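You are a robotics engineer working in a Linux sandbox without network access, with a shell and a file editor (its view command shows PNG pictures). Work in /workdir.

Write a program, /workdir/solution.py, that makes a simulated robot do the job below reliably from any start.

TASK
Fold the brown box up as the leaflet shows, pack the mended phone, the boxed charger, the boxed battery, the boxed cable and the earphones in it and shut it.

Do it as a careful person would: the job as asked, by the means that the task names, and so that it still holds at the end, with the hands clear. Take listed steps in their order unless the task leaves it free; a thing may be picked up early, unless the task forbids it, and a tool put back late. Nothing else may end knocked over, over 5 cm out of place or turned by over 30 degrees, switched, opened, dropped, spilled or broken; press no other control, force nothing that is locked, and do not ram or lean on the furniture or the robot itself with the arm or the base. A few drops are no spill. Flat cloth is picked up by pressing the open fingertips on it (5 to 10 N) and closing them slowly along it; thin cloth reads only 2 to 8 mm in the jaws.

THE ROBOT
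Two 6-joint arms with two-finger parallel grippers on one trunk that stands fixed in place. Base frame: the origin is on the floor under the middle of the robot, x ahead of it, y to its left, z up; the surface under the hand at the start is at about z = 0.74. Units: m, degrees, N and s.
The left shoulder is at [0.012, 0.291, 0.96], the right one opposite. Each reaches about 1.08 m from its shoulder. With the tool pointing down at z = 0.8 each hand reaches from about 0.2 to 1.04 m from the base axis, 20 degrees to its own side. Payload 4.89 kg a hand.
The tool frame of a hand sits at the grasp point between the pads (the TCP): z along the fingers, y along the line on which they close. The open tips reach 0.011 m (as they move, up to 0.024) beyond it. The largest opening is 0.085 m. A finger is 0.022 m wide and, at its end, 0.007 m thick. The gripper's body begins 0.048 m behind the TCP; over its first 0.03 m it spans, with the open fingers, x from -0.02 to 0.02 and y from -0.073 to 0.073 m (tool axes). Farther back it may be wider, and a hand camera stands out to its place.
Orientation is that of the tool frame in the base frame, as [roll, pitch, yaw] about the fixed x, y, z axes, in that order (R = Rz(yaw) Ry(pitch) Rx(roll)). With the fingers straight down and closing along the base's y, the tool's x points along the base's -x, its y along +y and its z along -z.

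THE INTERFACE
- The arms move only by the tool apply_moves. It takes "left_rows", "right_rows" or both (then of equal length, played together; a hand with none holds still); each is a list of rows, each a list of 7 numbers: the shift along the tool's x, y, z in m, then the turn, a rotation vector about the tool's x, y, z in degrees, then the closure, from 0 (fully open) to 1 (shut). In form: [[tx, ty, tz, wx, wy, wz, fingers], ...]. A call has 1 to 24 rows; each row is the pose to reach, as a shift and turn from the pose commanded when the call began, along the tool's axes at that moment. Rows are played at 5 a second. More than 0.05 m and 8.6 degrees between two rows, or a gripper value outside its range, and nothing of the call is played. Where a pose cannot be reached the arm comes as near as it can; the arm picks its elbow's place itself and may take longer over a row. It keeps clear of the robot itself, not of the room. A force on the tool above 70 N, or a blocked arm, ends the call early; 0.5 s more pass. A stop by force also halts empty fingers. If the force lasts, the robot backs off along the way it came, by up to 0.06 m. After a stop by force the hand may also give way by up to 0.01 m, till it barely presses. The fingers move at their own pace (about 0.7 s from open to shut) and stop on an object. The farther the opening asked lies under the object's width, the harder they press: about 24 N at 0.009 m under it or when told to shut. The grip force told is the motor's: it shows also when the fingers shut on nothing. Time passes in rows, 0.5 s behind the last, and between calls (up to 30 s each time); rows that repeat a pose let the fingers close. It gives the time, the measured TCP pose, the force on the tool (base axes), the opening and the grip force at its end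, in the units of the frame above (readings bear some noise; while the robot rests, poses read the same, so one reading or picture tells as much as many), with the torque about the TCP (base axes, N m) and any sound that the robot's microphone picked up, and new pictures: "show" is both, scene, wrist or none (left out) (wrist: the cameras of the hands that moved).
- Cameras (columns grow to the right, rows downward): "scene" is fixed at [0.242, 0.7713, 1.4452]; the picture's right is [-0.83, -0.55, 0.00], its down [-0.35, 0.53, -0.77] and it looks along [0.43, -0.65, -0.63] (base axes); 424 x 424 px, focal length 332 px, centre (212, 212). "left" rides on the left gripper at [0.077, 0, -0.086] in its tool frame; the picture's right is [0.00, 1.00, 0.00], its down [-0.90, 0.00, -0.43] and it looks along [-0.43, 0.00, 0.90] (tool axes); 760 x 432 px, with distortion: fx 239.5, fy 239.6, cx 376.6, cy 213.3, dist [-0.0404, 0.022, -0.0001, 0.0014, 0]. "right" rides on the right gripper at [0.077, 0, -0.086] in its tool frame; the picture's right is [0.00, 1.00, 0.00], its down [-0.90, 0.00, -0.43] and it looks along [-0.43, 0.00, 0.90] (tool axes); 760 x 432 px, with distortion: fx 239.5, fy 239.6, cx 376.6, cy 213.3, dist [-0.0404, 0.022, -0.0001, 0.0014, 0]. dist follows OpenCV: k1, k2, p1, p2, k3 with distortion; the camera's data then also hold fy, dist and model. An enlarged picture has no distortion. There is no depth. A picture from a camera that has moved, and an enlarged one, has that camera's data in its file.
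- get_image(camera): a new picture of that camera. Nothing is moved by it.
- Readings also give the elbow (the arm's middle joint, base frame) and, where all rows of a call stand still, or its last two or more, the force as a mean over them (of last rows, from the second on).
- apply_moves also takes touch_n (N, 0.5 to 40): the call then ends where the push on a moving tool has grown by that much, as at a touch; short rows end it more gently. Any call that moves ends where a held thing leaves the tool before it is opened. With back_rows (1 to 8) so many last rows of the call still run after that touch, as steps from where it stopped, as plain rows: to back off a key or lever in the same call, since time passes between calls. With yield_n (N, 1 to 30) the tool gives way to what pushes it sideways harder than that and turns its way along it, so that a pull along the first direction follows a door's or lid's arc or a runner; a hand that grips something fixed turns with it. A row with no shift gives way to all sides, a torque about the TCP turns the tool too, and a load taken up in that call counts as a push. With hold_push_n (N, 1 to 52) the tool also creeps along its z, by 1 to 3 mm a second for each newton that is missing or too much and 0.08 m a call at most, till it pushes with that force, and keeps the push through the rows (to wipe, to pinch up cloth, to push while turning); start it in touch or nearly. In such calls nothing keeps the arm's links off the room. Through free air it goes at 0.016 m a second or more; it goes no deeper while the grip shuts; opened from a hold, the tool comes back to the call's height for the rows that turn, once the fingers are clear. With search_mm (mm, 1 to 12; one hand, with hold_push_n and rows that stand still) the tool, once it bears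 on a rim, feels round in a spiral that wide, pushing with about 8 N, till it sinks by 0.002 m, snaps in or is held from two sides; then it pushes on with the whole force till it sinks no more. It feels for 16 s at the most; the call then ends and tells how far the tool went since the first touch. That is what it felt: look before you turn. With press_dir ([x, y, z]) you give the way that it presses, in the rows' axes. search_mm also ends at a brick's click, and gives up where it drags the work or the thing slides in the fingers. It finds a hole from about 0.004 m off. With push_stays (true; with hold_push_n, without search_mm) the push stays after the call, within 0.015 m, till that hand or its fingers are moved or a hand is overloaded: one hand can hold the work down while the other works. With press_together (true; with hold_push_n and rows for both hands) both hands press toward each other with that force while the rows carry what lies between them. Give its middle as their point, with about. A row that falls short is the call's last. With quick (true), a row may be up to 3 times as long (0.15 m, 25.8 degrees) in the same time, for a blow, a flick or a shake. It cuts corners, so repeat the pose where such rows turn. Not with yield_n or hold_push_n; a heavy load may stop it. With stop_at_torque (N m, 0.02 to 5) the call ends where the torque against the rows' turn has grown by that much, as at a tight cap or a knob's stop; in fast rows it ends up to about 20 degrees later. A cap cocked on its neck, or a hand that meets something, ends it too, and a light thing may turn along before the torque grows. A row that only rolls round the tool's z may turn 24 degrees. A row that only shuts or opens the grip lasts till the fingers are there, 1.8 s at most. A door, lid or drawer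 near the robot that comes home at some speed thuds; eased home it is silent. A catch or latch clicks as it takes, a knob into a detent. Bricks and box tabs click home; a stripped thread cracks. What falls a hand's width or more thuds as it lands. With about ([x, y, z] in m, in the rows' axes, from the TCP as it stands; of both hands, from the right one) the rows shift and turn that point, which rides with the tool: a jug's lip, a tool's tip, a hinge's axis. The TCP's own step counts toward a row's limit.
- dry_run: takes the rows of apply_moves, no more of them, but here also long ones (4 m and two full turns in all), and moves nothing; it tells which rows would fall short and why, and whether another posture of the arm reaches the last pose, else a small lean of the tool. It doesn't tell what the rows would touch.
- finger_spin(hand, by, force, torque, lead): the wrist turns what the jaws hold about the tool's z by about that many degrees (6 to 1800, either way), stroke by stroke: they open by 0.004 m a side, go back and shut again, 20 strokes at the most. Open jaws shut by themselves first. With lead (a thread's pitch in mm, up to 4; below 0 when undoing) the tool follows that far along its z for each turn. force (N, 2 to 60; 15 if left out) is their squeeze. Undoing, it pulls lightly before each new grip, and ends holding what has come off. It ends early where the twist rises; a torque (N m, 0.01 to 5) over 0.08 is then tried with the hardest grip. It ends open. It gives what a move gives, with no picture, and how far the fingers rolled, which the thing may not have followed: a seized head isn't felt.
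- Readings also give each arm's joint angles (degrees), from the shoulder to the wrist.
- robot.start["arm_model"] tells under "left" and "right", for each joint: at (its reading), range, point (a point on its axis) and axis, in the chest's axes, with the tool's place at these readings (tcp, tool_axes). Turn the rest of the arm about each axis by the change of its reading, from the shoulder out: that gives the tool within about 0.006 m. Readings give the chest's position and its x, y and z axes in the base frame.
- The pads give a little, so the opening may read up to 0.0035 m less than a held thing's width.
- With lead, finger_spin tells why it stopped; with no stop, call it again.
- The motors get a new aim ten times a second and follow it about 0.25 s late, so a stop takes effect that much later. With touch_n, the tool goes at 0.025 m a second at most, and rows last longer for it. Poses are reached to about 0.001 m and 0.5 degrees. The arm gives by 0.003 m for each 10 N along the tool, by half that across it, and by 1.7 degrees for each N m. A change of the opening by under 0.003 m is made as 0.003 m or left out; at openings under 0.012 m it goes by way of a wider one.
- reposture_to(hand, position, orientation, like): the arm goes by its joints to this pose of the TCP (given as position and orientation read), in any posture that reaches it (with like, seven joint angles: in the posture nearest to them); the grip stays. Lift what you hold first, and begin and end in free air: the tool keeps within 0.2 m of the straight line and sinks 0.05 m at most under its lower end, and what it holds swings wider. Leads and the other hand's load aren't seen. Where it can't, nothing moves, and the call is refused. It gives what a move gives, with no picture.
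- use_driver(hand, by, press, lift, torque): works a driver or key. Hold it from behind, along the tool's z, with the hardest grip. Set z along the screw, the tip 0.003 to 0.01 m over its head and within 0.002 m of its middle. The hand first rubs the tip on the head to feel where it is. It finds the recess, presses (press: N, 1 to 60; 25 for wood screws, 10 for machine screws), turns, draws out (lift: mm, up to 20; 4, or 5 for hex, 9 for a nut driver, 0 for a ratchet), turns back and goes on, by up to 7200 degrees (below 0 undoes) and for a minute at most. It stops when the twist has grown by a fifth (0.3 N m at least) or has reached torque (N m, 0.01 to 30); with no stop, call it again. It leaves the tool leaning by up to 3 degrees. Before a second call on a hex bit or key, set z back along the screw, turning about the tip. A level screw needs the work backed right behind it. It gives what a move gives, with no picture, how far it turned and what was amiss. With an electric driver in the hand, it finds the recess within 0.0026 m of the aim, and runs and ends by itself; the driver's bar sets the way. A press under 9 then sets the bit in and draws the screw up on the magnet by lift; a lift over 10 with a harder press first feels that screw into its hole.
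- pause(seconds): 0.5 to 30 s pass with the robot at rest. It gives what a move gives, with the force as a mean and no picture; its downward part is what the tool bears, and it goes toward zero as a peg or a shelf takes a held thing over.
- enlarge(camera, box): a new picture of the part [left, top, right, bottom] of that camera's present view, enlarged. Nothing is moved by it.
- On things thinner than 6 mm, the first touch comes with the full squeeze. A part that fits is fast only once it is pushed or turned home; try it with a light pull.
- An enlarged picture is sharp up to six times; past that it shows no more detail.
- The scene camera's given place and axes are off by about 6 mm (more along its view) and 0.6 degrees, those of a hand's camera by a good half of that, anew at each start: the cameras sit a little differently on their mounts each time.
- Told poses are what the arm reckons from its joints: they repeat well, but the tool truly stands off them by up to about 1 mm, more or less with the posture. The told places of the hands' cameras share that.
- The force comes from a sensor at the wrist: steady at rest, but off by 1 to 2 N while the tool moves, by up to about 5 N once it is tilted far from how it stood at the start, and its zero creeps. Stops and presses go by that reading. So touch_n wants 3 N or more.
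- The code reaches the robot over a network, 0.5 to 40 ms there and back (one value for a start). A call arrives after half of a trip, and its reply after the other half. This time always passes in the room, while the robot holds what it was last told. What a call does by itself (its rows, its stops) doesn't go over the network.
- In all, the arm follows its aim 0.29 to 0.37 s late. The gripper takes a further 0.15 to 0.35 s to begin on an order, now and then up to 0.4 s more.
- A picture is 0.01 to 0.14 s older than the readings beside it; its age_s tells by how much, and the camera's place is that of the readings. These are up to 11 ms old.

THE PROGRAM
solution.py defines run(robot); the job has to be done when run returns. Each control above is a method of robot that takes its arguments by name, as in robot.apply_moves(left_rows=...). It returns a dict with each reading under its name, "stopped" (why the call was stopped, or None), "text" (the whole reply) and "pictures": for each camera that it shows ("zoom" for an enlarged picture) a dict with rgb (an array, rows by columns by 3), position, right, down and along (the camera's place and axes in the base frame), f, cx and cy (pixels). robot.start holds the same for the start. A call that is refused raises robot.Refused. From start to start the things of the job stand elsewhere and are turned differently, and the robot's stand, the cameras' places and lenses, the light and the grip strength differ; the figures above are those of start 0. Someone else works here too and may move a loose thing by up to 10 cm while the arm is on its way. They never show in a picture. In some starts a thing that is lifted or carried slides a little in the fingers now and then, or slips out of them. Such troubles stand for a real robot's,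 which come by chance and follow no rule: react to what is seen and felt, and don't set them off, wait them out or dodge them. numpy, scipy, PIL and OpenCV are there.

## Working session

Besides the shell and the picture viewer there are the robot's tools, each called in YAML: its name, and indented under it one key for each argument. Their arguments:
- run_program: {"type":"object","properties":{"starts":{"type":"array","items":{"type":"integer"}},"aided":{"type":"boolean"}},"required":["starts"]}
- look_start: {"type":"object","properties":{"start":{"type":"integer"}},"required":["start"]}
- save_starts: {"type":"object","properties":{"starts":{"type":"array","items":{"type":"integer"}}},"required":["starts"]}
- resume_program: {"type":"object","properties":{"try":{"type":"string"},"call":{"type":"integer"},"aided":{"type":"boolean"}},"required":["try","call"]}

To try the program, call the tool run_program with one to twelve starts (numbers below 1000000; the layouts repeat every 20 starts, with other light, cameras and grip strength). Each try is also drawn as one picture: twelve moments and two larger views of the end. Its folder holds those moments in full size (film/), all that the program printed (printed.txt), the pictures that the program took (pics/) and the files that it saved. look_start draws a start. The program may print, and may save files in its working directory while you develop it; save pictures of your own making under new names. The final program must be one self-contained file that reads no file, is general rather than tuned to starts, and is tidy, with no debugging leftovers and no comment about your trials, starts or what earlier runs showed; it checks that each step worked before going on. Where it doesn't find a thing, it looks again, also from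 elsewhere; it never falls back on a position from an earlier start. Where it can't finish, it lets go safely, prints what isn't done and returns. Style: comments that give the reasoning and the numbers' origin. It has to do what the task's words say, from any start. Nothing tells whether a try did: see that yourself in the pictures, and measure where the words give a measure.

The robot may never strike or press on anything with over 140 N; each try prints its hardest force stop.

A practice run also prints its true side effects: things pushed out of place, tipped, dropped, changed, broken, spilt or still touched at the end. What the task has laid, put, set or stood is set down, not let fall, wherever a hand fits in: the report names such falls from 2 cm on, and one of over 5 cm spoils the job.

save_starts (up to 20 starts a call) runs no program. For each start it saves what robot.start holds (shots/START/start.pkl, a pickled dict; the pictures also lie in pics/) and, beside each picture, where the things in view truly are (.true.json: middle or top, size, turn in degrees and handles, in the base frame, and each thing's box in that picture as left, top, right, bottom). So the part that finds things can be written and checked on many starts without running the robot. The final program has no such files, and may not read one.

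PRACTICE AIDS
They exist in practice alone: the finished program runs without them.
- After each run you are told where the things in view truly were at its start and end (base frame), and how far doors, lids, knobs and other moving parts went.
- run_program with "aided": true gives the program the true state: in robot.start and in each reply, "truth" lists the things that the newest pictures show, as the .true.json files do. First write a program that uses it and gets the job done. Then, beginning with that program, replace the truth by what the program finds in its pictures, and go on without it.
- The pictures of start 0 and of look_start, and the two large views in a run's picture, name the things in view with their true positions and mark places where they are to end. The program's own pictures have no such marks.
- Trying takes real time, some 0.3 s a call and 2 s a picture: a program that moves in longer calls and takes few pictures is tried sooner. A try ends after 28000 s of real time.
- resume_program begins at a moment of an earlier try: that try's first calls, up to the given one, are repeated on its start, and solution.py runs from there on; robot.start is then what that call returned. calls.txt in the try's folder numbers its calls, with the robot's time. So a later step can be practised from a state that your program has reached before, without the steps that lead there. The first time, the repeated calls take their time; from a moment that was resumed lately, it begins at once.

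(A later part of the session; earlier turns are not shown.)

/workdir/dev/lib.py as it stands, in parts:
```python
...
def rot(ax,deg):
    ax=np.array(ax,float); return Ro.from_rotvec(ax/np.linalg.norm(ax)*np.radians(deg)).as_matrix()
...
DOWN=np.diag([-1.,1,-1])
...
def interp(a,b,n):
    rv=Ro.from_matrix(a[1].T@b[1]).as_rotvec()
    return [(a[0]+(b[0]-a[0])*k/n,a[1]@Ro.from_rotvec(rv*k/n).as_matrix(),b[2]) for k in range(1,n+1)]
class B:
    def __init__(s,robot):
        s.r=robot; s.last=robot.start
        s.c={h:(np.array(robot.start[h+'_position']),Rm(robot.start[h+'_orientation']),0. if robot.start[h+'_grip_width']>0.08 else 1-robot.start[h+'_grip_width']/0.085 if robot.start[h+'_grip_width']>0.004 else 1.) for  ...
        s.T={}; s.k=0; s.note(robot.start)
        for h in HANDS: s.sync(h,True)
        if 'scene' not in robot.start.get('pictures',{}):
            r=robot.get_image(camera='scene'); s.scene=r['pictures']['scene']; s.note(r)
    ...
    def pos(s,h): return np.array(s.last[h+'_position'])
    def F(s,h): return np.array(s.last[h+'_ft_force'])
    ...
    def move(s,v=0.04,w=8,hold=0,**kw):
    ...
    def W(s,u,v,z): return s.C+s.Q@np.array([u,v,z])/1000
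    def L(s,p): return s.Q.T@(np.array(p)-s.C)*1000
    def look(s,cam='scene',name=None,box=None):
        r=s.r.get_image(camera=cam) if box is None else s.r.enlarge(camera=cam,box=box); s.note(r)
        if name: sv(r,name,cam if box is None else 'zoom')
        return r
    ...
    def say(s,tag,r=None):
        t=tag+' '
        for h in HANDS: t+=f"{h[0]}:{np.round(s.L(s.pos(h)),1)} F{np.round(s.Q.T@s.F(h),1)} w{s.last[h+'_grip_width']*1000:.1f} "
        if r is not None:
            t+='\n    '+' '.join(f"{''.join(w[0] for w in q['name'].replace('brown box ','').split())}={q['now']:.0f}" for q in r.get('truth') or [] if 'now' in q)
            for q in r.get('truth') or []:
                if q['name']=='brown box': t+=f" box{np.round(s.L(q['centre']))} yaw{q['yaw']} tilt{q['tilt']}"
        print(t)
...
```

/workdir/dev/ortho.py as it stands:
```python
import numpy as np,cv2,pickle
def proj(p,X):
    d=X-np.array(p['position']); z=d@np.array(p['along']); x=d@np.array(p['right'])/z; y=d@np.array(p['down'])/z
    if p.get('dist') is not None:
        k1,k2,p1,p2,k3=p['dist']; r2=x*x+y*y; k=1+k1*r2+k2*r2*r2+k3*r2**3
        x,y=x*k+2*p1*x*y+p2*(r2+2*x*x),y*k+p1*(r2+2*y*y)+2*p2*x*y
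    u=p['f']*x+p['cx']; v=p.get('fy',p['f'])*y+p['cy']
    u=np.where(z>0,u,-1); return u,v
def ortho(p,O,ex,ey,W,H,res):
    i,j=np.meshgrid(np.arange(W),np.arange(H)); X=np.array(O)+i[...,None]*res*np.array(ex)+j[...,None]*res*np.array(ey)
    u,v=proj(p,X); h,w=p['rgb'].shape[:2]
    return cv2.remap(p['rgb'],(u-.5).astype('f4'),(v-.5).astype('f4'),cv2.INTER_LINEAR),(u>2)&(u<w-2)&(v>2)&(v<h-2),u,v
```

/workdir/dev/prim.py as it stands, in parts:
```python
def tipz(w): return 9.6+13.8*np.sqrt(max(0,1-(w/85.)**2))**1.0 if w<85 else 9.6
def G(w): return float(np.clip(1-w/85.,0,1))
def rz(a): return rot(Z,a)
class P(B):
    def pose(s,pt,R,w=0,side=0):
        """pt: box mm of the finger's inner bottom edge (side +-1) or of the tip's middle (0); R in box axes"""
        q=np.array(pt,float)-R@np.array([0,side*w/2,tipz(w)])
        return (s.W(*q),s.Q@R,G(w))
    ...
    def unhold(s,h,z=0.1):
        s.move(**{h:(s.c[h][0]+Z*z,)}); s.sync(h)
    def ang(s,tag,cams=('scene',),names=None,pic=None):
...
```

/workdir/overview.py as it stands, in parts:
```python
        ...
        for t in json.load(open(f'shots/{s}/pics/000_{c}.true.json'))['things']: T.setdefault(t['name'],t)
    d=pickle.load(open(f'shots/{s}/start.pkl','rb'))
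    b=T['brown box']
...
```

resume_program:
  try: "028_start12"
  call: 246
  aided: true

```text
start 12: the program ran to its end; ended at 454 s after 15 calls; force stops 0; side effects: none; picture: runs/029_start12/film.png
truly, at the start (base frame, m): brown box middle [0.599, -0.018, 0.741], turned -88.0 degrees; mended phone middle [0.53, -0.305, 0.754], turned -103.0 degrees; brown box inside top [0.601, -0.018, 0.743], turned -88.0 degrees; boxed charger middle [0.623, -0.305, 0.758], turned -110.0 degrees; boxed battery middle [0.595, -0.406, 0.754], turned -101.0 degrees; boxed cable middle [0.71, -0.329, 0.755], turned -104.0 degrees; earphones middle [0.682, -0.43, 0.755], turned -112.0 degrees; brown box left side middle [0.593, 0.116, 0.741], turned to 0.0 degrees (shut 90.0, open 0.0); brown box left front ear middle [0.487, 0.112, 0.741], turned to 0.0 degrees (shut 90.0, open 0.0); brown box front wall middle [0.495, -0.022, 0.741], turned to -0.0 degrees (shut 90.0, open 0.0); brown box wall top middle [0.469, -0.023, 0.741], turned to -0.0 degrees (shut 90.0, open 0.0); brown box left back ear middle [0.697, 0.121, 0.741], turned to 0.0 degrees (shut 90.0, open 0.0); brown box inner wall middle [0.444, -0.024, 0.741], turned to -0.0 degrees (shut 90.0, open 0.0); brown box back wall middle [0.703, -0.013, 0.741], turned to -0.0 degrees (shut 90.0, open 0.0); small black mat middle [0.613, -0.359, 0.743], turned -106.0 degrees; brown box right side middle [0.605, -0.152, 0.741], turned to 0.0 degrees (shut 90.0, open 0.0)
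truly, at the end (base frame, m): brown box middle [0.547, -0.004, 0.741], turned -95.0 degrees; mended phone middle [0.53, -0.305, 0.754], turned -103.0 degrees; brown box inside top [0.548, -0.005, 0.743], turned -95.0 degrees; boxed charger middle [0.623, -0.305, 0.758], turned -110.0 degrees; boxed battery middle [0.595, -0.406, 0.754], turned -101.0 degrees; boxed cable middle [0.71, -0.329, 0.755], turned -104.0 degrees; earphones middle [0.682, -0.43, 0.755], turned -112.0 degrees; brown box left side middle [0.555, 0.107, 0.764], turned to 90.1 degrees (shut 90.0, open 0.0); brown box inner wall middle [0.472, 0.001, 0.764], turned to 88.2 degrees (shut 90.0, open 0.0); brown box wall top middle [0.468, 0.002, 0.786], turned to 90.9 degrees (shut 90.0, open 0.0); brown box front wall middle [0.465, 0.002, 0.764], turned to 89.4 degrees (shut 90.0, open 0.0); brown box left back ear middle [0.633, 0.075, 0.764], turned to 85.4 degrees (shut 90.0, open 0.0); brown box back wall middle [0.648, -0.012, 0.751], turned to 25.6 degrees (shut 90.0, open 0.0); brown box right side middle [0.538, -0.115, 0.764], turned to 91.7 degrees (shut 90.0, open 0.0); brown box right back ear middle [0.619, -0.096, 0.763], turned to 87.4 degrees (shut 90.0, open 0.0); brown box lid middle [0.738, -0.019, 0.792], turned to -1.7 degrees (shut 90.0, open 0.0)
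truly, parts that move: brown box left side turns from 90 (shut) to 0 (open) degrees: 0 at the start, 0 to 90.1 on the way, 90.1 at the end; brown box left front ear turns from 90 (shut) to 0 (open) degrees: 0 at the start, 0 to 89.6 on the way, 89.6 at the end; brown box front wall turns from 90 (shut) to 0 (open) degrees: -0 at the start, -0 to 89.4 on the way, 89.4 at the end; brown box wall top turns from 90 (shut) to 0 (open) degrees: -0 at the start, -0 to 90.9 on the way, 90.9 at the end; brown box left back ear turns from 90 (shut) to 0 (open) degrees: 0 at the start, 0 to 88.5 on the way, 85.4 at the end; brown box inner wall turns from 90 (shut) to 0 (open) degrees: -0 at the start, -0 to 88.2 on the way, 88.2 at the end; brown box back wall turns from 90 (shut) to 0 (open) degrees: -0 at the start, -0 to 73.7 on the way, 25.6 at the end; brown box right side turns from 90 (shut) to 0 (open) degrees: 0 at the start, 0 to 91.7 on the way, 91.7 at the end
grip l:[-8.9 69.9 28.8] F[-3.1  0.9 29.2] w0.0 r:[274.  -20.   40.5] F[-3.1  0.3 -0.3] w3.2 
30 l:[-8.6 69.9 28.8] F[-1.9  0.4 29. ] w0.0 r:[232.7 -20.4 125.2] F[-1.2  0.9 -3.8] w3.2 
up lf=95.5 l=10.4 lbe=85.3 rlw=97.1 bw=22.0
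60 l:[-8.1 69.8 28.7] F[-1.5  0.4 29.2] w0.0 r:[150.6 -20.6 184.3] F[ 2.   2.1 -6.3] w3.2 
up lf=95.4 l=9.7 lbe=87.1 rlw=97.1 bw=52.6
STOP stopped in row 5 (right hand): the arm was blocked; the commanded pose is now the measured
90 l:[-6.2 69.9 31.7] F[-1.6  2.2 11.5] w0.0 r:[ 85.  -21.5 203.7] F[ 3.9  3.  -4.9] w2.8 
up lf=94.9 l=7.6 lbe=88.5 rlw=97.1 bw=73.0
[34.5, 52.7, 0.0, 105.8, 246.0, 124.1, -88.7]
STOP stopped in row 2 (right hand): the arm was blocked; the commanded pose is now the measured
back l:[-5.7 69.7 33.9] F[ 0.7 -1.4  5.2] w0.0 r:[ 80.9 -22.7 211.5] F[ 4.8  4.8 -3.2] w2.8 
rest lbe=85.4 bw=25.6 rbe=87.4 l=-1.7
```

View /workdir/runs/029_start12/film.png

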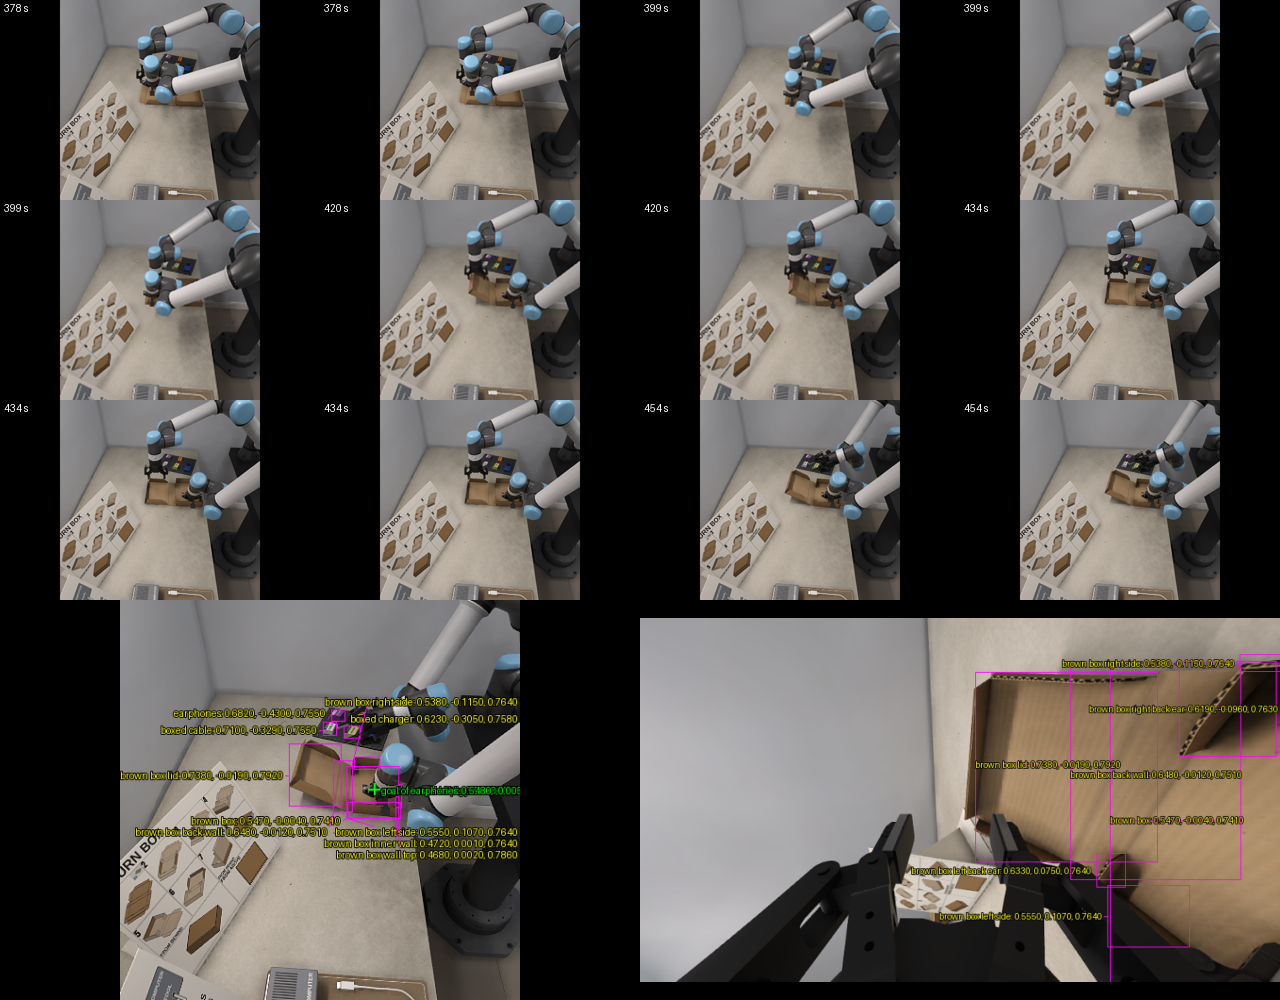

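```bash
cd /workdir && cat > dev/e7.py <<'E'
def run(robot):
    b=P(robot); b.C=np.array([0.541,-0.013,0.74]); b.Q=rz(1.2)
    N=['bw','l','lf','rlw','llw','rbe','lbe']
    h='right'; hinge=np.array([81.5,-20,0]); out=X; L=200.3; R0=rz(90)@DOWN
    side=np.sign(R0[:,1]@out); R=rot(np.cross(Z,out),3)@R0
    def pt(d,z): return b.pose(hinge+out*d+Z*z,R,85,side)
    b.move(right=[pt(L+8,100),pt(L+8,2)])
    b.move(right=(None,),hold=11,hold_push_n=6,press_dir=list(b.c[h][1].T@b.Q@-out)); b.say('pre')
    for a1,a2 in ((2,20),(20,40)):
        p0=b.c[h][0]; e=lambda a:b.Q@(out*np.cos(np.radians(a))+Z*np.sin(np.radians(a)))
        b.move(right=[(p0+(e(a)-e(a1))*L/1000,) for a in np.linspace(a1,a2,13)[1:]],hold_push_n=6,press_dir=list(b.c[h][1].T@-e((a1+a2)/2))); b.say(str(a2)); b.ang('up',['scene'],N)
    z0=(b.L(b.pos(h))+R@np.array([0,side*42.5,9.6]))[2]; print(z0)
    for a1,a2 in ((40,65),(65,90),(90,105)):
        b.move(right=[pt(L*np.cos(a)-2,L*np.sin(a)-np.interp(np.degrees(a),[40,65],[2,20])) for a in np.radians(np.linspace(a1,a2,6)[1:])]); b.say(str(a2)); b.ang('up',['scene'],N)
    robot.pause(seconds=5)
    b.move(right=[pt(L*np.cos(a)+3,L*np.sin(a)-15) for a in np.radians(np.linspace(105,35,12)[1:])]+[pt(185,110),pt(185,220)]); b.ang('rest',['scene',h],N,pic='a')
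E
cat dev/lib.py dev/prim.py dev/e7.py > solution.py
```

```text
(no output)
```

resume_program:
  try: "028_start12"
  call: 246
  aided: true

```text
start 12: the program ran to its end; ended at 459 s after 17 calls; force stops 0; side effects: parcel is still touched; picture: runs/030_start12/film.png
truly, at the start (base frame, m): brown box middle [0.599, -0.018, 0.741], turned -88.0 degrees; mended phone middle [0.53, -0.305, 0.754], turned -103.0 degrees; brown box inside top [0.601, -0.018, 0.743], turned -88.0 degrees; boxed charger middle [0.623, -0.305, 0.758], turned -110.0 degrees; boxed battery middle [0.595, -0.406, 0.754], turned -101.0 degrees; boxed cable middle [0.71, -0.329, 0.755], turned -104.0 degrees; earphones middle [0.682, -0.43, 0.755], turned -112.0 degrees; brown box left side middle [0.593, 0.116, 0.741], turned to 0.0 degrees (shut 90.0, open 0.0); brown box left front ear middle [0.487, 0.112, 0.741], turned to 0.0 degrees (shut 90.0, open 0.0); brown box front wall middle [0.495, -0.022, 0.741], turned to -0.0 degrees (shut 90.0, open 0.0); brown box wall top middle [0.469, -0.023, 0.741], turned to -0.0 degrees (shut 90.0, open 0.0); brown box left back ear middle [0.697, 0.121, 0.741], turned to 0.0 degrees (shut 90.0, open 0.0); brown box inner wall middle [0.444, -0.024, 0.741], turned to -0.0 degrees (shut 90.0, open 0.0); brown box back wall middle [0.703, -0.013, 0.741], turned to -0.0 degrees (shut 90.0, open 0.0); small black mat middle [0.613, -0.359, 0.743], turned -106.0 degrees; brown box right side middle [0.605, -0.152, 0.741], turned to 0.0 degrees (shut 90.0, open 0.0)
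truly, at the end (base frame, m): brown box middle [0.542, -0.013, 0.741], turned -89.0 degrees; mended phone middle [0.53, -0.305, 0.754], turned -103.0 degrees; brown box inside top [0.543, -0.013, 0.743], turned -89.0 degrees; boxed charger middle [0.623, -0.305, 0.758], turned -110.0 degrees; boxed battery middle [0.595, -0.406, 0.754], turned -101.0 degrees; boxed cable middle [0.71, -0.329, 0.755], turned -104.0 degrees; earphones middle [0.682, -0.43, 0.755], turned -112.0 degrees; brown box left side middle [0.539, 0.098, 0.764], turned to 90.1 degrees (shut 90.0, open 0.0); brown box left back ear middle [0.62, 0.074, 0.764], turned to 85.3 degrees (shut 90.0, open 0.0); brown box inner wall middle [0.467, -0.015, 0.764], turned to 88.2 degrees (shut 90.0, open 0.0); brown box wall top middle [0.463, -0.015, 0.786], turned to 90.9 degrees (shut 90.0, open 0.0); brown box front wall middle [0.46, -0.015, 0.764], turned to 89.4 degrees (shut 90.0, open 0.0); brown box back wall middle [0.646, -0.011, 0.743], turned to 4.4 degrees (shut 90.0, open 0.0); brown box lid flap middle [0.802, -0.008, 0.817], turned to 97.1 degrees (shut 90.0, open 0.0); brown box right front ear middle [0.465, -0.098, 0.764], turned to 89.6 degrees (shut 90.0, open 0.0); brown box right back ear middle [0.623, -0.098, 0.764], turned to 87.2 degrees (shut 90.0, open 0.0)
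truly, parts that move: brown box left side turns from 90 (shut) to 0 (open) degrees: 0 at the start, 0 to 90.1 on the way, 90.1 at the end; brown box left front ear turns from 90 (shut) to 0 (open) degrees: 0 at the start, 0 to 0 on the way, 0 at the end; brown box front wall turns from 90 (shut) to 0 (open) degrees: -0 at the start, -0 to 89.4 on the way, 89.4 at the end; brown box wall top turns from 90 (shut) to 0 (open) degrees: -0 at the start, -0 to 90.9 on the way, 90.9 at the end; brown box left back ear turns from 90 (shut) to 0 (open) degrees: 0 at the start, 0 to 85.3 on the way, 85.3 at the end; brown box inner wall turns from 90 (shut) to 0 (open) degrees: -0 at the start, -0 to 88.2 on the way, 88.2 at the end; brown box back wall turns from 90 (shut) to 0 (open) degrees: -0 at the start, -0 to 20.7 on the way, 4.4 at the end; brown box right side turns from 90 (shut) to 0 (open) degrees: 0 at the start, 0 to 90.1 on the way, 90.1 at the end
pre l:[-9.  69.8 28.7] F[-4.1  0.9 29.7] w0.0 r:[237.3 -20.8  14.7] F[ 7.1  0.8 -0.2] w85.1 
20 l:[-9.  69.8 28.7] F[-3.8  0.9 29.4] w0.0 r:[225.1 -21.   76.4] F[ 5.4 -1.4  0.3] w85.6 
up lf=97.4 l=8.8 lbe=85.3 rlw=97.1 llw=100.9
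40 l:[-9.  69.8 28.7] F[-4.1  1.2 29.6] w0.0 r:[187.9 -20.9 135.8] F[ 3.3 -2.2  0.2] w85.1 
up lf=97.4 l=25.3 lbe=85.3 rlw=97.1 bw=20.7
123.98887832603101
65 l:[-9.  69.8 28.7] F[-3.6  1.2 29.3] w0.0 r:[122.1 -19.9 172.2] F[ 1.6 -0.8  0.1] w85.1 
up lf=97.4 l=55.6 lbe=85.3 rlw=97.1 bw=19.5
90 l:[-8.9 69.8 28.7] F[-3.6  1.1 29. ] w0.0 r:[ 37.4 -20.1 191.5] F[ 0.4 -0.1 -0.8] w85.1 
up lbe=85.3 bw=4.4 rbe=87.2
105 l:[-8.9 69.8 28.7] F[-3.5  1.1 29.3] w0.0 r:[-14.8 -20.1 184. ] F[-0.1 -0.5 -0.4] w85.1 
up lbe=85.3 bw=4.4 rbe=87.2
rest lbe=85.3 bw=4.4 lf=97.1 rbe=87.2
```

```bash
cd /workdir && cat > dev/e7.py <<'E'
def onlid(bw,l,s,n):
    a=np.radians([bw,bw+l,bw+l+90]); d=lambda a:np.array([np.cos(a),0,np.sin(a)])
    return np.array([81.5,0,1.5])+45.3*d(a[0])+s*d(a[1])+n*d(a[2])
def run(robot):
    b=P(robot); b.C=np.array([0.541,-0.013,0.74]); b.Q=rz(1.2)
    N=['bw','l','lf','rlw','llw','rbe','lbe']
    def q(bw,w,back=0,l=5):
        R=rot(Y,-(bw+l))@rot(X,-7)@rot(Y,35)@DOWN
        return (b.W(*(onlid(bw,l,70,34)+[0,-107+4.2,0]-R[:,2]*back)),b.Q@R,G(w))
    b.move(right=[(b.c['right'][0]+Z*0.03,),q(2.5,30,80,0),q(2.5,30,0,0)]); b.move(right=q(2.5,0,0,0),hold=4); b.say('grip')
    for a1,a2 in ((2.5,30),(30,60),(60,90)):
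        b.move(right=[q(a,0) for a in np.linspace(a1,a2,6)[1:]]); b.say(str(a2)); b.ang('up',['scene'],N)
    print(b.last['right_joint angles'])
    robot.pause(seconds=7)
    b.move(right=[q(a,0,l=0) for a in np.linspace(90,52,8)[1:]]); b.say('back')
    b.move(right=q(52,30,l=0),hold=3); b.move(right=q(52,30,80,l=0))
    b.ang('rest',['scene','right'],N,pic='a')
E
cat dev/lib.py dev/prim.py dev/e7.py > solution.py
```

```text
(no output)
```

resume_program:
  try: "028_start12"
  call: 246
  aided: true

```text
start 12: the program ran to its end; ended at 458 s after 15 calls; force stops 0; side effects: parcel is still touched; picture: runs/031_start12/film.png
truly, at the start (base frame, m): brown box middle [0.599, -0.018, 0.741], turned -88.0 degrees; mended phone middle [0.53, -0.305, 0.754], turned -103.0 degrees; brown box inside top [0.601, -0.018, 0.743], turned -88.0 degrees; boxed charger middle [0.623, -0.305, 0.758], turned -110.0 degrees; boxed battery middle [0.595, -0.406, 0.754], turned -101.0 degrees; boxed cable middle [0.71, -0.329, 0.755], turned -104.0 degrees; earphones middle [0.682, -0.43, 0.755], turned -112.0 degrees; brown box left side middle [0.593, 0.116, 0.741], turned to 0.0 degrees (shut 90.0, open 0.0); brown box left front ear middle [0.487, 0.112, 0.741], turned to 0.0 degrees (shut 90.0, open 0.0); brown box front wall middle [0.495, -0.022, 0.741], turned to -0.0 degrees (shut 90.0, open 0.0); brown box wall top middle [0.469, -0.023, 0.741], turned to -0.0 degrees (shut 90.0, open 0.0); brown box left back ear middle [0.697, 0.121, 0.741], turned to 0.0 degrees (shut 90.0, open 0.0); brown box inner wall middle [0.444, -0.024, 0.741], turned to -0.0 degrees (shut 90.0, open 0.0); brown box back wall middle [0.703, -0.013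, 0.741], turned to -0.0 degrees (shut 90.0, open 0.0); small black mat middle [0.613, -0.359, 0.743], turned -106.0 degrees; brown box right side middle [0.605, -0.152, 0.741], turned to 0.0 degrees (shut 90.0, open 0.0)
truly, at the end (base frame, m): brown box middle [0.542, -0.013, 0.741], turned -89.0 degrees; mended phone middle [0.53, -0.305, 0.754], turned -103.0 degrees; boxed charger middle [0.623, -0.305, 0.758], turned -110.0 degrees; boxed battery middle [0.595, -0.406, 0.754], turned -101.0 degrees; boxed cable middle [0.71, -0.329, 0.755], turned -104.0 degrees; earphones middle [0.682, -0.43, 0.755], turned -112.0 degrees; brown box left side middle [0.539, 0.098, 0.764], turned to 90.1 degrees (shut 90.0, open 0.0); brown box left back ear middle [0.62, 0.075, 0.764], turned to 85.3 degrees (shut 90.0, open 0.0); brown box inner wall middle [0.467, -0.015, 0.764], turned to 88.2 degrees (shut 90.0, open 0.0); brown box wall top middle [0.463, -0.015, 0.786], turned to 90.9 degrees (shut 90.0, open 0.0); brown box front wall middle [0.46, -0.015, 0.764], turned to 89.4 degrees (shut 90.0, open 0.0); brown box back wall middle [0.646, -0.011, 0.742], turned to 1.3 degrees (shut 90.0, open 0.0); brown box right back ear middle [0.623, -0.098, 0.764], turned to 87.2 degrees (shut 90.0, open 0.0); brown box right side middle [0.544, -0.125, 0.764], turned to 90.1 degrees (shut 90.0, open 0.0); brown box right lid wing middle [0.75, -0.119, 0.76], turned to 78.3 degrees (shut 90.0, open 0.0); brown box left lid wing middle [0.746, 0.095, 0.76], turned to 100.9 degrees (shut 90.0, open 0.0)
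truly, parts that move: brown box left side turns from 90 (shut) to 0 (open) degrees: 0 at the start, 0 to 90.1 on the way, 90.1 at the end; brown box left front ear turns from 90 (shut) to 0 (open) degrees: 0 at the start, 0 to 0 on the way, 0 at the end; brown box front wall turns from 90 (shut) to 0 (open) degrees: -0 at the start, -0 to 89.4 on the way, 89.4 at the end; brown box wall top turns from 90 (shut) to 0 (open) degrees: -0 at the start, -0 to 90.9 on the way, 90.9 at the end; brown box left back ear turns from 90 (shut) to 0 (open) degrees: 0 at the start, 0 to 85.3 on the way, 85.3 at the end; brown box inner wall turns from 90 (shut) to 0 (open) degrees: -0 at the start, -0 to 88.2 on the way, 88.2 at the end; brown box back wall turns from 90 (shut) to 0 (open) degrees: -0 at the start, -0 to 2.5 on the way, 1.3 at the end; brown box right side turns from 90 (shut) to 0 (open) degrees: 0 at the start, 0 to 90.1 on the way, 90.1 at the end
SHORT right 0.0835 ['right hand out of reach, approached as far as the arm can: row 12 (row 12: joint 3 at its end (1 is at the shoulder); short by 0.007 m and 8.0 degrees)']
grip l:[-8.9 69.9 28.7] F[-3.9  1.4 29.5] w0.0 r:[ 194.8 -102.4   40.1] F[-0.9  0.2  0.1] w0.0 
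30 l:[-8.8 69.9 28.7] F[-3.4  1.2 29.3] w0.0 r:[ 158.2 -102.9   92.6] F[ 0.2  0.2 -0.6] w0.0 
up rlw=78.3 lbe=85.3 rbe=87.2 bw=1.3 l=-0.8
60 l:[-8.8 69.9 28.7] F[-3.2  1.2 29.1] w0.0 r:[ 102.7 -102.9  118.9] F[ 1.4  0.2 -0.5] w0.0 
up lbe=85.3 rbe=87.2 bw=1.3 rlw=78.3
90 l:[-8.8 69.9 28.7] F[-3.6  1.2 29.9] w0.0 r:[  41.  -103.3  114.4] F[ 3.1  0.1 -0.8] w0.0 
up lbe=85.3 rbe=87.2 bw=1.3
[28.3, 42.0, 0.0, 124.8, 221.7, 118.1, 19.2]
back l:[-8.6 69.9 28.7] F[-2.9  1.2 29.4] w0.0 r:[ 125.4 -102.5  113.2] F[ 0.2 -0.2 -0.5] w0.0 
rest lbe=85.3 bw=1.3 rbe=87.2 rlw=78.3 llw=100.9
```

```bash
cd /workdir && cat > dev/tops.py <<'E'
import sys; sys.path.insert(0,'dev')
from ortho import *
import json
from PIL import Image
res=0.004; W,H=425,275
def top(s):
    S=pickle.load(open(f'shots/{s}/start.pkl','rb')); out=np.zeros((H,W,3),np.uint8); best=np.zeros((H,W))
    for c in ('scene','left','right'):
        p=S['pictures'][c]; im,ok,u,v=ortho(p,(1.3,0.9,0.74),(0,-1,0),(-1,0,0),W,H,res)
        if c!='scene':
            ok&=~((v>230)&(abs(u-377)<(v-230)*0.9+130))
            sc=ok*(2-np.hypot(u-377,v-213)/400)
        else: sc=ok*0.5
        m=sc>best; out[m]=im[m]; best[m]=sc[m]
    for x in (0.4,0.6,0.8,1.0): out[int((1.3-x)/res),::4]=(255,0,0)
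    for y in (-0.4,0,0.4): out[::4,int((0.9-y)/res)]=(255,0,0)
    cv2.putText(out,str(s),(5,20),0,0.7,(0,255,0),2)
    return out
T=[top(s) for s in range(20)]
Image.fromarray(np.vstack([np.hstack(T[i:i+4]) for i in range(0,20,4)])).save('pics/tops.png')
E
python3 dev/tops.py
```

```text
(no output)
```

View /workdir/pics/tops.png

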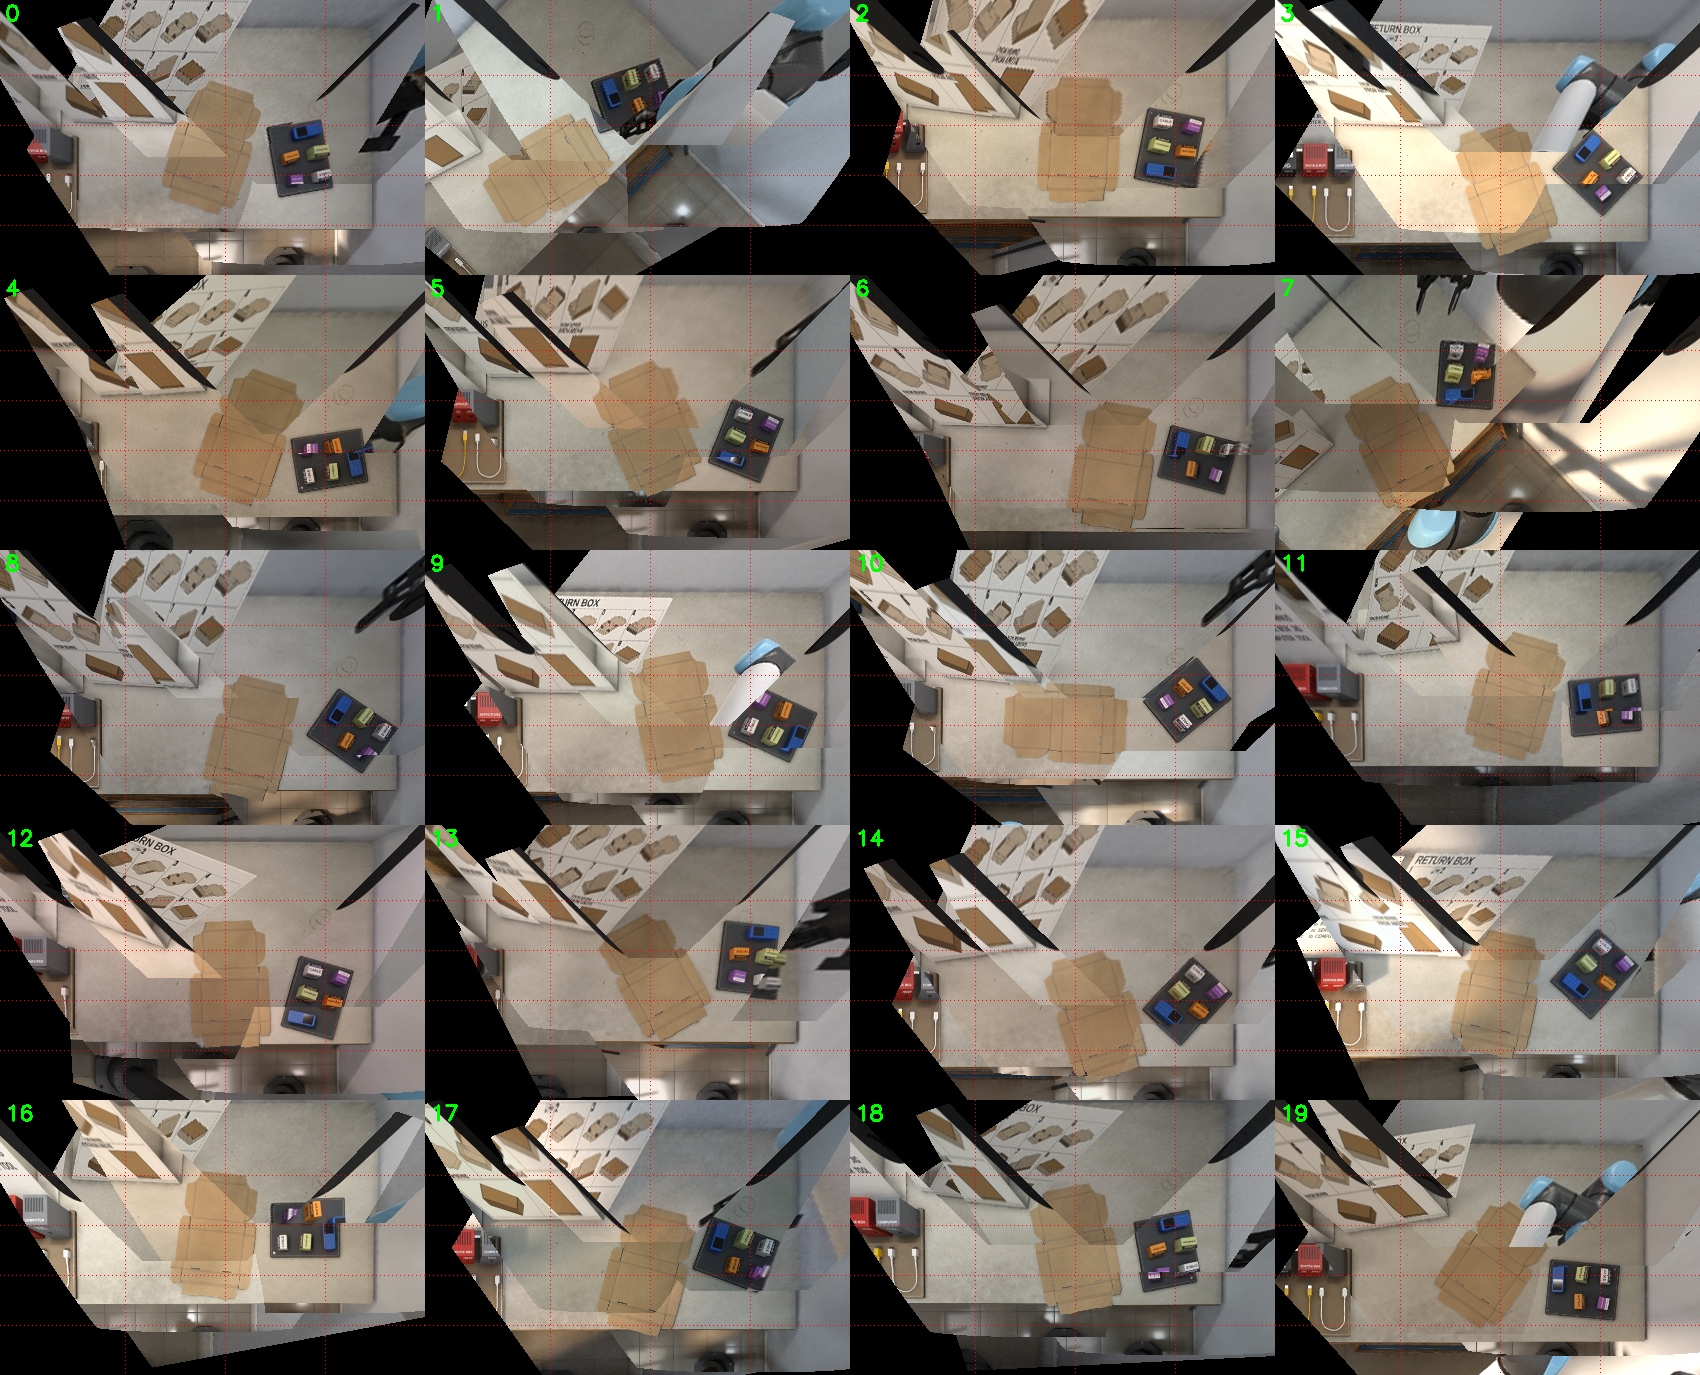

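```bash
cd /workdir && python3 - <<'E'
s=open('dev/e7.py').read()
s=s.replace("R=rot(Y,-(bw+l))@rot(X,-7)@rot(Y,35)@DOWN","R=rot(Y,-(bw+l))@rot(X,-7)@rot(Y,5+25*bw/90)@DOWN")
open('dev/e7.py','w').write(s)
E
cat dev/lib.py dev/prim.py dev/e7.py > solution.py
```

```text
(no output)
```

resume_program:
  try: "028_start12"
  call: 246
  aided: true

```text
start 12: the program ran to its end; ended at 458 s after 15 calls; force stops 0; side effects: parcel is still touched; picture: runs/032_start12/film.png
truly, at the start (base frame, m): brown box middle [0.599, -0.018, 0.741], turned -88.0 degrees; mended phone middle [0.53, -0.305, 0.754], turned -103.0 degrees; brown box inside top [0.601, -0.018, 0.743], turned -88.0 degrees; boxed charger middle [0.623, -0.305, 0.758], turned -110.0 degrees; boxed battery middle [0.595, -0.406, 0.754], turned -101.0 degrees; boxed cable middle [0.71, -0.329, 0.755], turned -104.0 degrees; earphones middle [0.682, -0.43, 0.755], turned -112.0 degrees; brown box left side middle [0.593, 0.116, 0.741], turned to 0.0 degrees (shut 90.0, open 0.0); brown box left front ear middle [0.487, 0.112, 0.741], turned to 0.0 degrees (shut 90.0, open 0.0); brown box front wall middle [0.495, -0.022, 0.741], turned to -0.0 degrees (shut 90.0, open 0.0); brown box wall top middle [0.469, -0.023, 0.741], turned to -0.0 degrees (shut 90.0, open 0.0); brown box left back ear middle [0.697, 0.121, 0.741], turned to 0.0 degrees (shut 90.0, open 0.0); brown box inner wall middle [0.444, -0.024, 0.741], turned to -0.0 degrees (shut 90.0, open 0.0); brown box back wall middle [0.703, -0.013, 0.741], turned to -0.0 degrees (shut 90.0, open 0.0); small black mat middle [0.613, -0.359, 0.743], turned -106.0 degrees; brown box right side middle [0.605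, -0.152, 0.741], turned to 0.0 degrees (shut 90.0, open 0.0)
truly, at the end (base frame, m): brown box middle [0.54, -0.013, 0.741], turned -90.0 degrees; mended phone middle [0.53, -0.305, 0.754], turned -103.0 degrees; boxed charger middle [0.623, -0.305, 0.758], turned -110.0 degrees; boxed battery middle [0.595, -0.406, 0.754], turned -101.0 degrees; boxed cable middle [0.71, -0.329, 0.755], turned -104.0 degrees; earphones middle [0.682, -0.43, 0.755], turned -112.0 degrees; brown box left side middle [0.54, 0.098, 0.764], turned to 90.1 degrees (shut 90.0, open 0.0); brown box left back ear middle [0.62, 0.073, 0.764], turned to 86.0 degrees (shut 90.0, open 0.0); brown box inner wall middle [0.466, -0.014, 0.764], turned to 88.2 degrees (shut 90.0, open 0.0); brown box wall top middle [0.462, -0.014, 0.786], turned to 90.9 degrees (shut 90.0, open 0.0); brown box front wall middle [0.459, -0.014, 0.764], turned to 89.4 degrees (shut 90.0, open 0.0); brown box right lid wing middle [0.706, -0.117, 0.836], turned to 96.6 degrees (shut 90.0, open 0.0); brown box back wall middle [0.639, -0.012, 0.756], turned to 40.9 degrees (shut 90.0, open 0.0); brown box right back ear middle [0.621, -0.099, 0.764], turned to 87.3 degrees (shut 90.0, open 0.0); brown box lid middle [0.714, -0.012, 0.821], turned to 0.1 degrees (shut 90.0, open 0.0); brown box lid flap middle [0.758, -0.012, 0.883], turned to 97.4 degrees (shut 90.0, open 0.0)
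truly, parts that move: brown box left side turns from 90 (shut) to 0 (open) degrees: 0 at the start, 0 to 90.1 on the way, 90.1 at the end; brown box left front ear turns from 90 (shut) to 0 (open) degrees: 0 at the start, 0 to 0 on the way, 0 at the end; brown box front wall turns from 90 (shut) to 0 (open) degrees: -0 at the start, -0 to 89.4 on the way, 89.4 at the end; brown box wall top turns from 90 (shut) to 0 (open) degrees: -0 at the start, -0 to 90.9 on the way, 90.9 at the end; brown box left back ear turns from 90 (shut) to 0 (open) degrees: 0 at the start, 0 to 89.5 on the way, 86 at the end; brown box inner wall turns from 90 (shut) to 0 (open) degrees: -0 at the start, -0 to 88.2 on the way, 88.2 at the end; brown box back wall turns from 90 (shut) to 0 (open) degrees: -0 at the start, -0 to 66.6 on the way, 40.9 at the end; brown box right side turns from 90 (shut) to 0 (open) degrees: 0 at the start, 0 to 90.1 on the way, 90.1 at the end
grip l:[-8.9 69.8 28.7] F[-3.4  0.7 29.1] w0.0 r:[ 195.  -102.7   40. ] F[-1.6  1.9  0.2] w2.8 
30 l:[-9.2 69.3 28.7] F[-4.4 -0.2 29.8] w0.0 r:[ 160.9 -105.1   90.6] F[ 7.2 -3.5 -4.6] w3.2 
up rlw=97.0 lbe=85.3 l=-6.5 rbe=87.2 bw=35.0
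60 l:[-9.3 69.5 28.7] F[-4.8  0.3 29.5] w0.0 r:[ 104.9 -105.   121.9] F[11.7 -4.   3.7] w3.2 
up rlw=96.9 lbe=88.1 rbe=88.1 l=-9.1 bw=66.6
90 l:[-9.4 69.6 28.6] F[-5.3  0.3 29.4] w0.0 r:[  44.6 -104.7  121.2] F[18.  -2.4 18.5] w3.2 
up rlw=96.4 lbe=89.5 rbe=89.5 l=-0.4
[29.3, 46.6, 0.0, 122.8, 232.0, 122.1, 15.9]
back l:[-9.  69.9 28.7] F[-3.9  0.9 29.7] w0.0 r:[ 124.7 -104.6  114.3] F[-0.5 -2.3  1.1] w3.2 
rest lbe=86.0 rlw=96.6 bw=40.9 rbe=87.3 l=0.1 lf=97.4
```

```bash
cd /workdir && cat > dev/e8.py <<'E'
def run(robot):
    b=P(robot); b.C=np.array([0.540,-0.013,0.74]); b.Q=rz(0.3)
    N=['bw','l','lf','rlw','llw','rbe','lbe']
    b.unhold('left'); b.move(left=b.pose((0,260,200),DOWN,85))
    b.move(right=(b.W(0,-200,200),DOWN,0)); b.look('right'); b.look('scene')
    slots={'mended phone':(2,0),'boxed charger':(-28,62),'boxed battery':(33,62),'boxed cable':(-28,-62),'earphones':(33,-62)}
    T=dict(b.T)
    for n,(u,v) in slots.items():
        t=T[n]; c=np.array(t['centre']); L,w,hh=np.array(t['size'])*1000; a=(t['yaw']+90)%180-90
        R=rz(a)@DOWN; z=(6+3+tipz(w))/1000+0.74
        b.move(right=[((c[0],c[1],0.9),R,G(w+22)),((c[0],c[1],z),R,G(w+22))])
        b.move(right=(None,None,G(w-5)),hold=4); g=b.last['right_grip_width'],b.last['right_grip_force']
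        b.move(right=[((c[0],c[1],0.87),R)]); F=b.F('right')
        p=b.W(u,v,0)
        b.move(right=[((p[0],p[1],0.87),b.Q@DOWN),((p[0],p[1],z+0.004),b.Q@DOWN)])
        r=b.move(right=((p[0],p[1],z-0.008),),v=0.002,touch_n=3); print(n,g,F,r['stopped'] is not None,b.pos('right')[2]-z)
        b.move(right=(None,None,G(w+8)),hold=3); b.move(right=((p[0],p[1],0.87),))
    b.move(right=b.pose((-60,0,160),DOWN,85)); b.ang('packed',['right'],N,pic='a')
E
cat dev/lib.py dev/prim.py dev/e8.py > solution.py; tail -1 runs/032_start12/calls.txt
```

```text
261 458.4 s get_image
```

resume_program:
  try: "032_start12"
  call: 261
  aided: true

```text
start 12: the program ran to its end; ended at 542 s after 43 calls; force stops 0; side effects: none; picture: runs/033_start12/film.png
truly, at the start (base frame, m): brown box middle [0.599, -0.018, 0.741], turned -88.0 degrees; mended phone middle [0.53, -0.305, 0.754], turned -103.0 degrees; brown box inside top [0.601, -0.018, 0.743], turned -88.0 degrees; boxed charger middle [0.623, -0.305, 0.758], turned -110.0 degrees; boxed battery middle [0.595, -0.406, 0.754], turned -101.0 degrees; boxed cable middle [0.71, -0.329, 0.755], turned -104.0 degrees; earphones middle [0.682, -0.43, 0.755], turned -112.0 degrees; brown box left side middle [0.593, 0.116, 0.741], turned to 0.0 degrees (shut 90.0, open 0.0); brown box left front ear middle [0.487, 0.112, 0.741], turned to 0.0 degrees (shut 90.0, open 0.0); brown box front wall middle [0.495, -0.022, 0.741], turned to -0.0 degrees (shut 90.0, open 0.0); brown box wall top middle [0.469, -0.023, 0.741], turned to -0.0 degrees (shut 90.0, open 0.0); brown box left back ear middle [0.697, 0.121, 0.741], turned to 0.0 degrees (shut 90.0, open 0.0); brown box inner wall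 middle [0.444, -0.024, 0.741], turned to -0.0 degrees (shut 90.0, open 0.0); brown box back wall middle [0.703, -0.013, 0.741], turned to -0.0 degrees (shut 90.0, open 0.0); small black mat middle [0.613, -0.359, 0.743], turned -106.0 degrees; brown box right side middle [0.605, -0.152, 0.741], turned to 0.0 degrees (shut 90.0, open 0.0)
truly, at the end (base frame, m): brown box middle [0.54, -0.013, 0.741], turned -90.0 degrees; mended phone middle [0.544, -0.013, 0.751], turned -179.0 degrees; brown box inside top [0.542, -0.013, 0.743], turned -90.0 degrees; boxed charger middle [0.514, 0.049, 0.755], turned -179.0 degrees; boxed battery middle [0.574, 0.049, 0.751], turned 180.0 degrees; boxed cable middle [0.513, -0.075, 0.752], turned 180.0 degrees; earphones middle [0.575, -0.075, 0.752], turned -180.0 degrees; brown box wall top middle [0.462, -0.014, 0.786], turned to 90.9 degrees (shut 90.0, open 0.0); brown box inner wall middle [0.466, -0.014, 0.764], turned to 88.2 degrees (shut 90.0, open 0.0); brown box front wall middle [0.458, -0.014, 0.764], turned to 89.4 degrees (shut 90.0, open 0.0); brown box right side middle [0.541, -0.124, 0.764], turned to 90.1 degrees (shut 90.0, open 0.0); brown box left side middle [0.539, 0.098, 0.764], turned to 90.1 degrees (shut 90.0, open 0.0); brown box right back ear middle [0.62, -0.098, 0.764], turned to 87.3 degrees (shut 90.0, open 0.0); brown box left back ear middle [0.62, 0.074, 0.764], turned to 86.0 degrees (shut 90.0, open 0.0); brown box back wall middle [0.639, -0.012, 0.756], turned to 40.9 degrees (shut 90.0, open 0.0); brown box lid middle [0.714, -0.012, 0.821], turned to 0.1 degrees (shut 90.0, open 0.0)
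truly, parts that move: brown box left side turns from 90 (shut) to 0 (open) degrees: 0 at the start, 0 to 90.1 on the way, 90.1 at the end; brown box left front ear turns from 90 (shut) to 0 (open) degrees: 0 at the start, 0 to 0 on the way, 0 at the end; brown box front wall turns from 90 (shut) to 0 (open) degrees: -0 at the start, -0 to 89.4 on the way, 89.4 at the end; brown box wall top turns from 90 (shut) to 0 (open) degrees: -0 at the start, -0 to 90.9 on the way, 90.9 at the end; brown box left back ear turns from 90 (shut) to 0 (open) degrees: 0 at the start, 0 to 89.5 on the way, 86 at the end; brown box inner wall turns from 90 (shut) to 0 (open) degrees: -0 at the start, -0 to 88.2 on the way, 88.2 at the end; brown box back wall turns from 90 (shut) to 0 (open) degrees: -0 at the start, -0 to 66.6 on the way, 40.9 at the end; brown box right side turns from 90 (shut) to 0 (open) degrees: 0 at the start, 0 to 90.1 on the way, 90.1 at the end
mended phone (0.0432, 26.8) [ 0.1 -0.4 -1.7] True -0.0034039142758381935
boxed charger (0.0412, 26.5) [-0.1 -0.1 -1.3] True -0.0023976516733376085
boxed battery (0.04, 30.1) [ 0.1 -0.4 -0.8] True -0.002976470588235247
boxed cable (0.0373, 25.4) [-0.3 -0.1 -0.9] True -0.0023441629314226997
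earphones (0.0391, 25.4) [-0.1 -0.6 -0.7] True -0.0016764705882352793
packed rbe=87.3 lbe=86.0 bw=40.9 l=0.1
```

View /workdir/runs/033_start12/a_right.png

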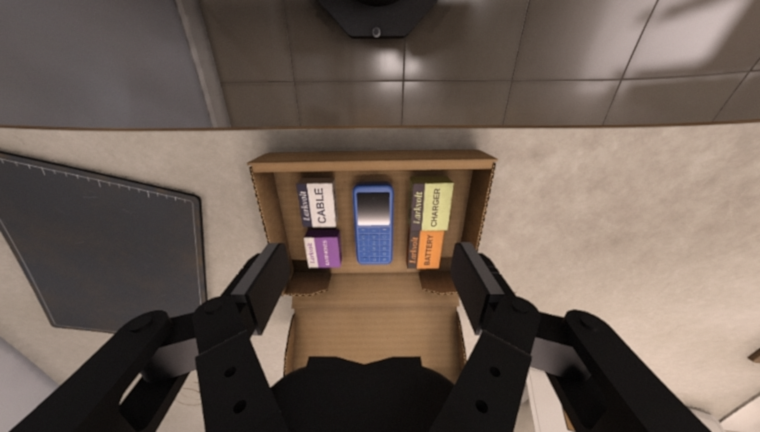

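```bash
cd /workdir && tail -1 runs/033_start12/calls.txt
```

```text
304 542.5 s get_image
```

```bash
cd /workdir && cat > dev/e9.py <<'E'
def onlid(bw,l,s,n):
    a=np.radians([bw,bw+l,bw+l+90]); d=lambda a:np.array([np.cos(a),0,np.sin(a)])
    return np.array([81.5,0,1.5])+45.3*d(a[0])+s*d(a[1])+n*d(a[2])
def run(robot):
    b=P(robot); b.C=np.array([0.540,-0.013,0.74]); b.Q=rz(0.3)
    N=['bw','l','lf','rlw','llw','box']
    R0=rz(90)@DOWN; side=np.sign(R0[:,1]@X); h='right'
    def pt(p,v=-30): return b.pose(np.array(p)+[0,v,0],R0,85,side)
    def corner(bw): return onlid(bw,0,155,-0.2)
    b.move(right=[pt((0,0,220)),pt(corner(41)+[15,0,70]),pt(corner(41)+[15,0,-18])])
    RH=rot(X,-45)@rz(-90)@DOWN
    p=np.array([-78,65,42.])
    b.move(left=[(b.W(*(p-RH[:,2]*110)),b.Q@RH,G(30)),(b.W(*p),b.Q@RH,G(30))]); b.move(left=(None,None,G(6)),hold=4); b.say('pinch')
    b.move(right=[pt(corner(a)+[0,0,-18]) for a in np.linspace(41,88,9)],v=0.02); b.say('bw'); b.ang('bw',['scene','left'],N)
    def face(l): return pt(onlid(90,l,135,-1.5))
    b.move(right=[face(l) for l in np.linspace(0,45,10)],v=0.02); b.say('45'); b.ang('45',['scene','left'],N)
    b.move(left=(None,None,G(30)),hold=3); b.move(left=(b.W(*(p-RH[:,2]*130)),))
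    for l1,l2 in ((45,70),(70,78),(78,84),(84,90)):
        b.move(right=[face(l) for l in np.linspace(l1,l2,6)[1:]],v=0.01,touch_n=25); b.say(str(l2)); b.ang('  ',['left'],N)
    b.move(right=(None,),hold=10,hold_push_n=15); b.say('press'); b.ang('  ',['left'],N,pic='a')
    b.move(right=(b.c[h][0]+Z*0.1,),v=0.01); b.ang('free',['left','scene'],N,pic='b')
    robot.pause(seconds=20); b.ang('later',['left','scene'],N)
E
cat dev/lib.py dev/prim.py dev/e9.py > solution.py
```

```text
(no output)
```

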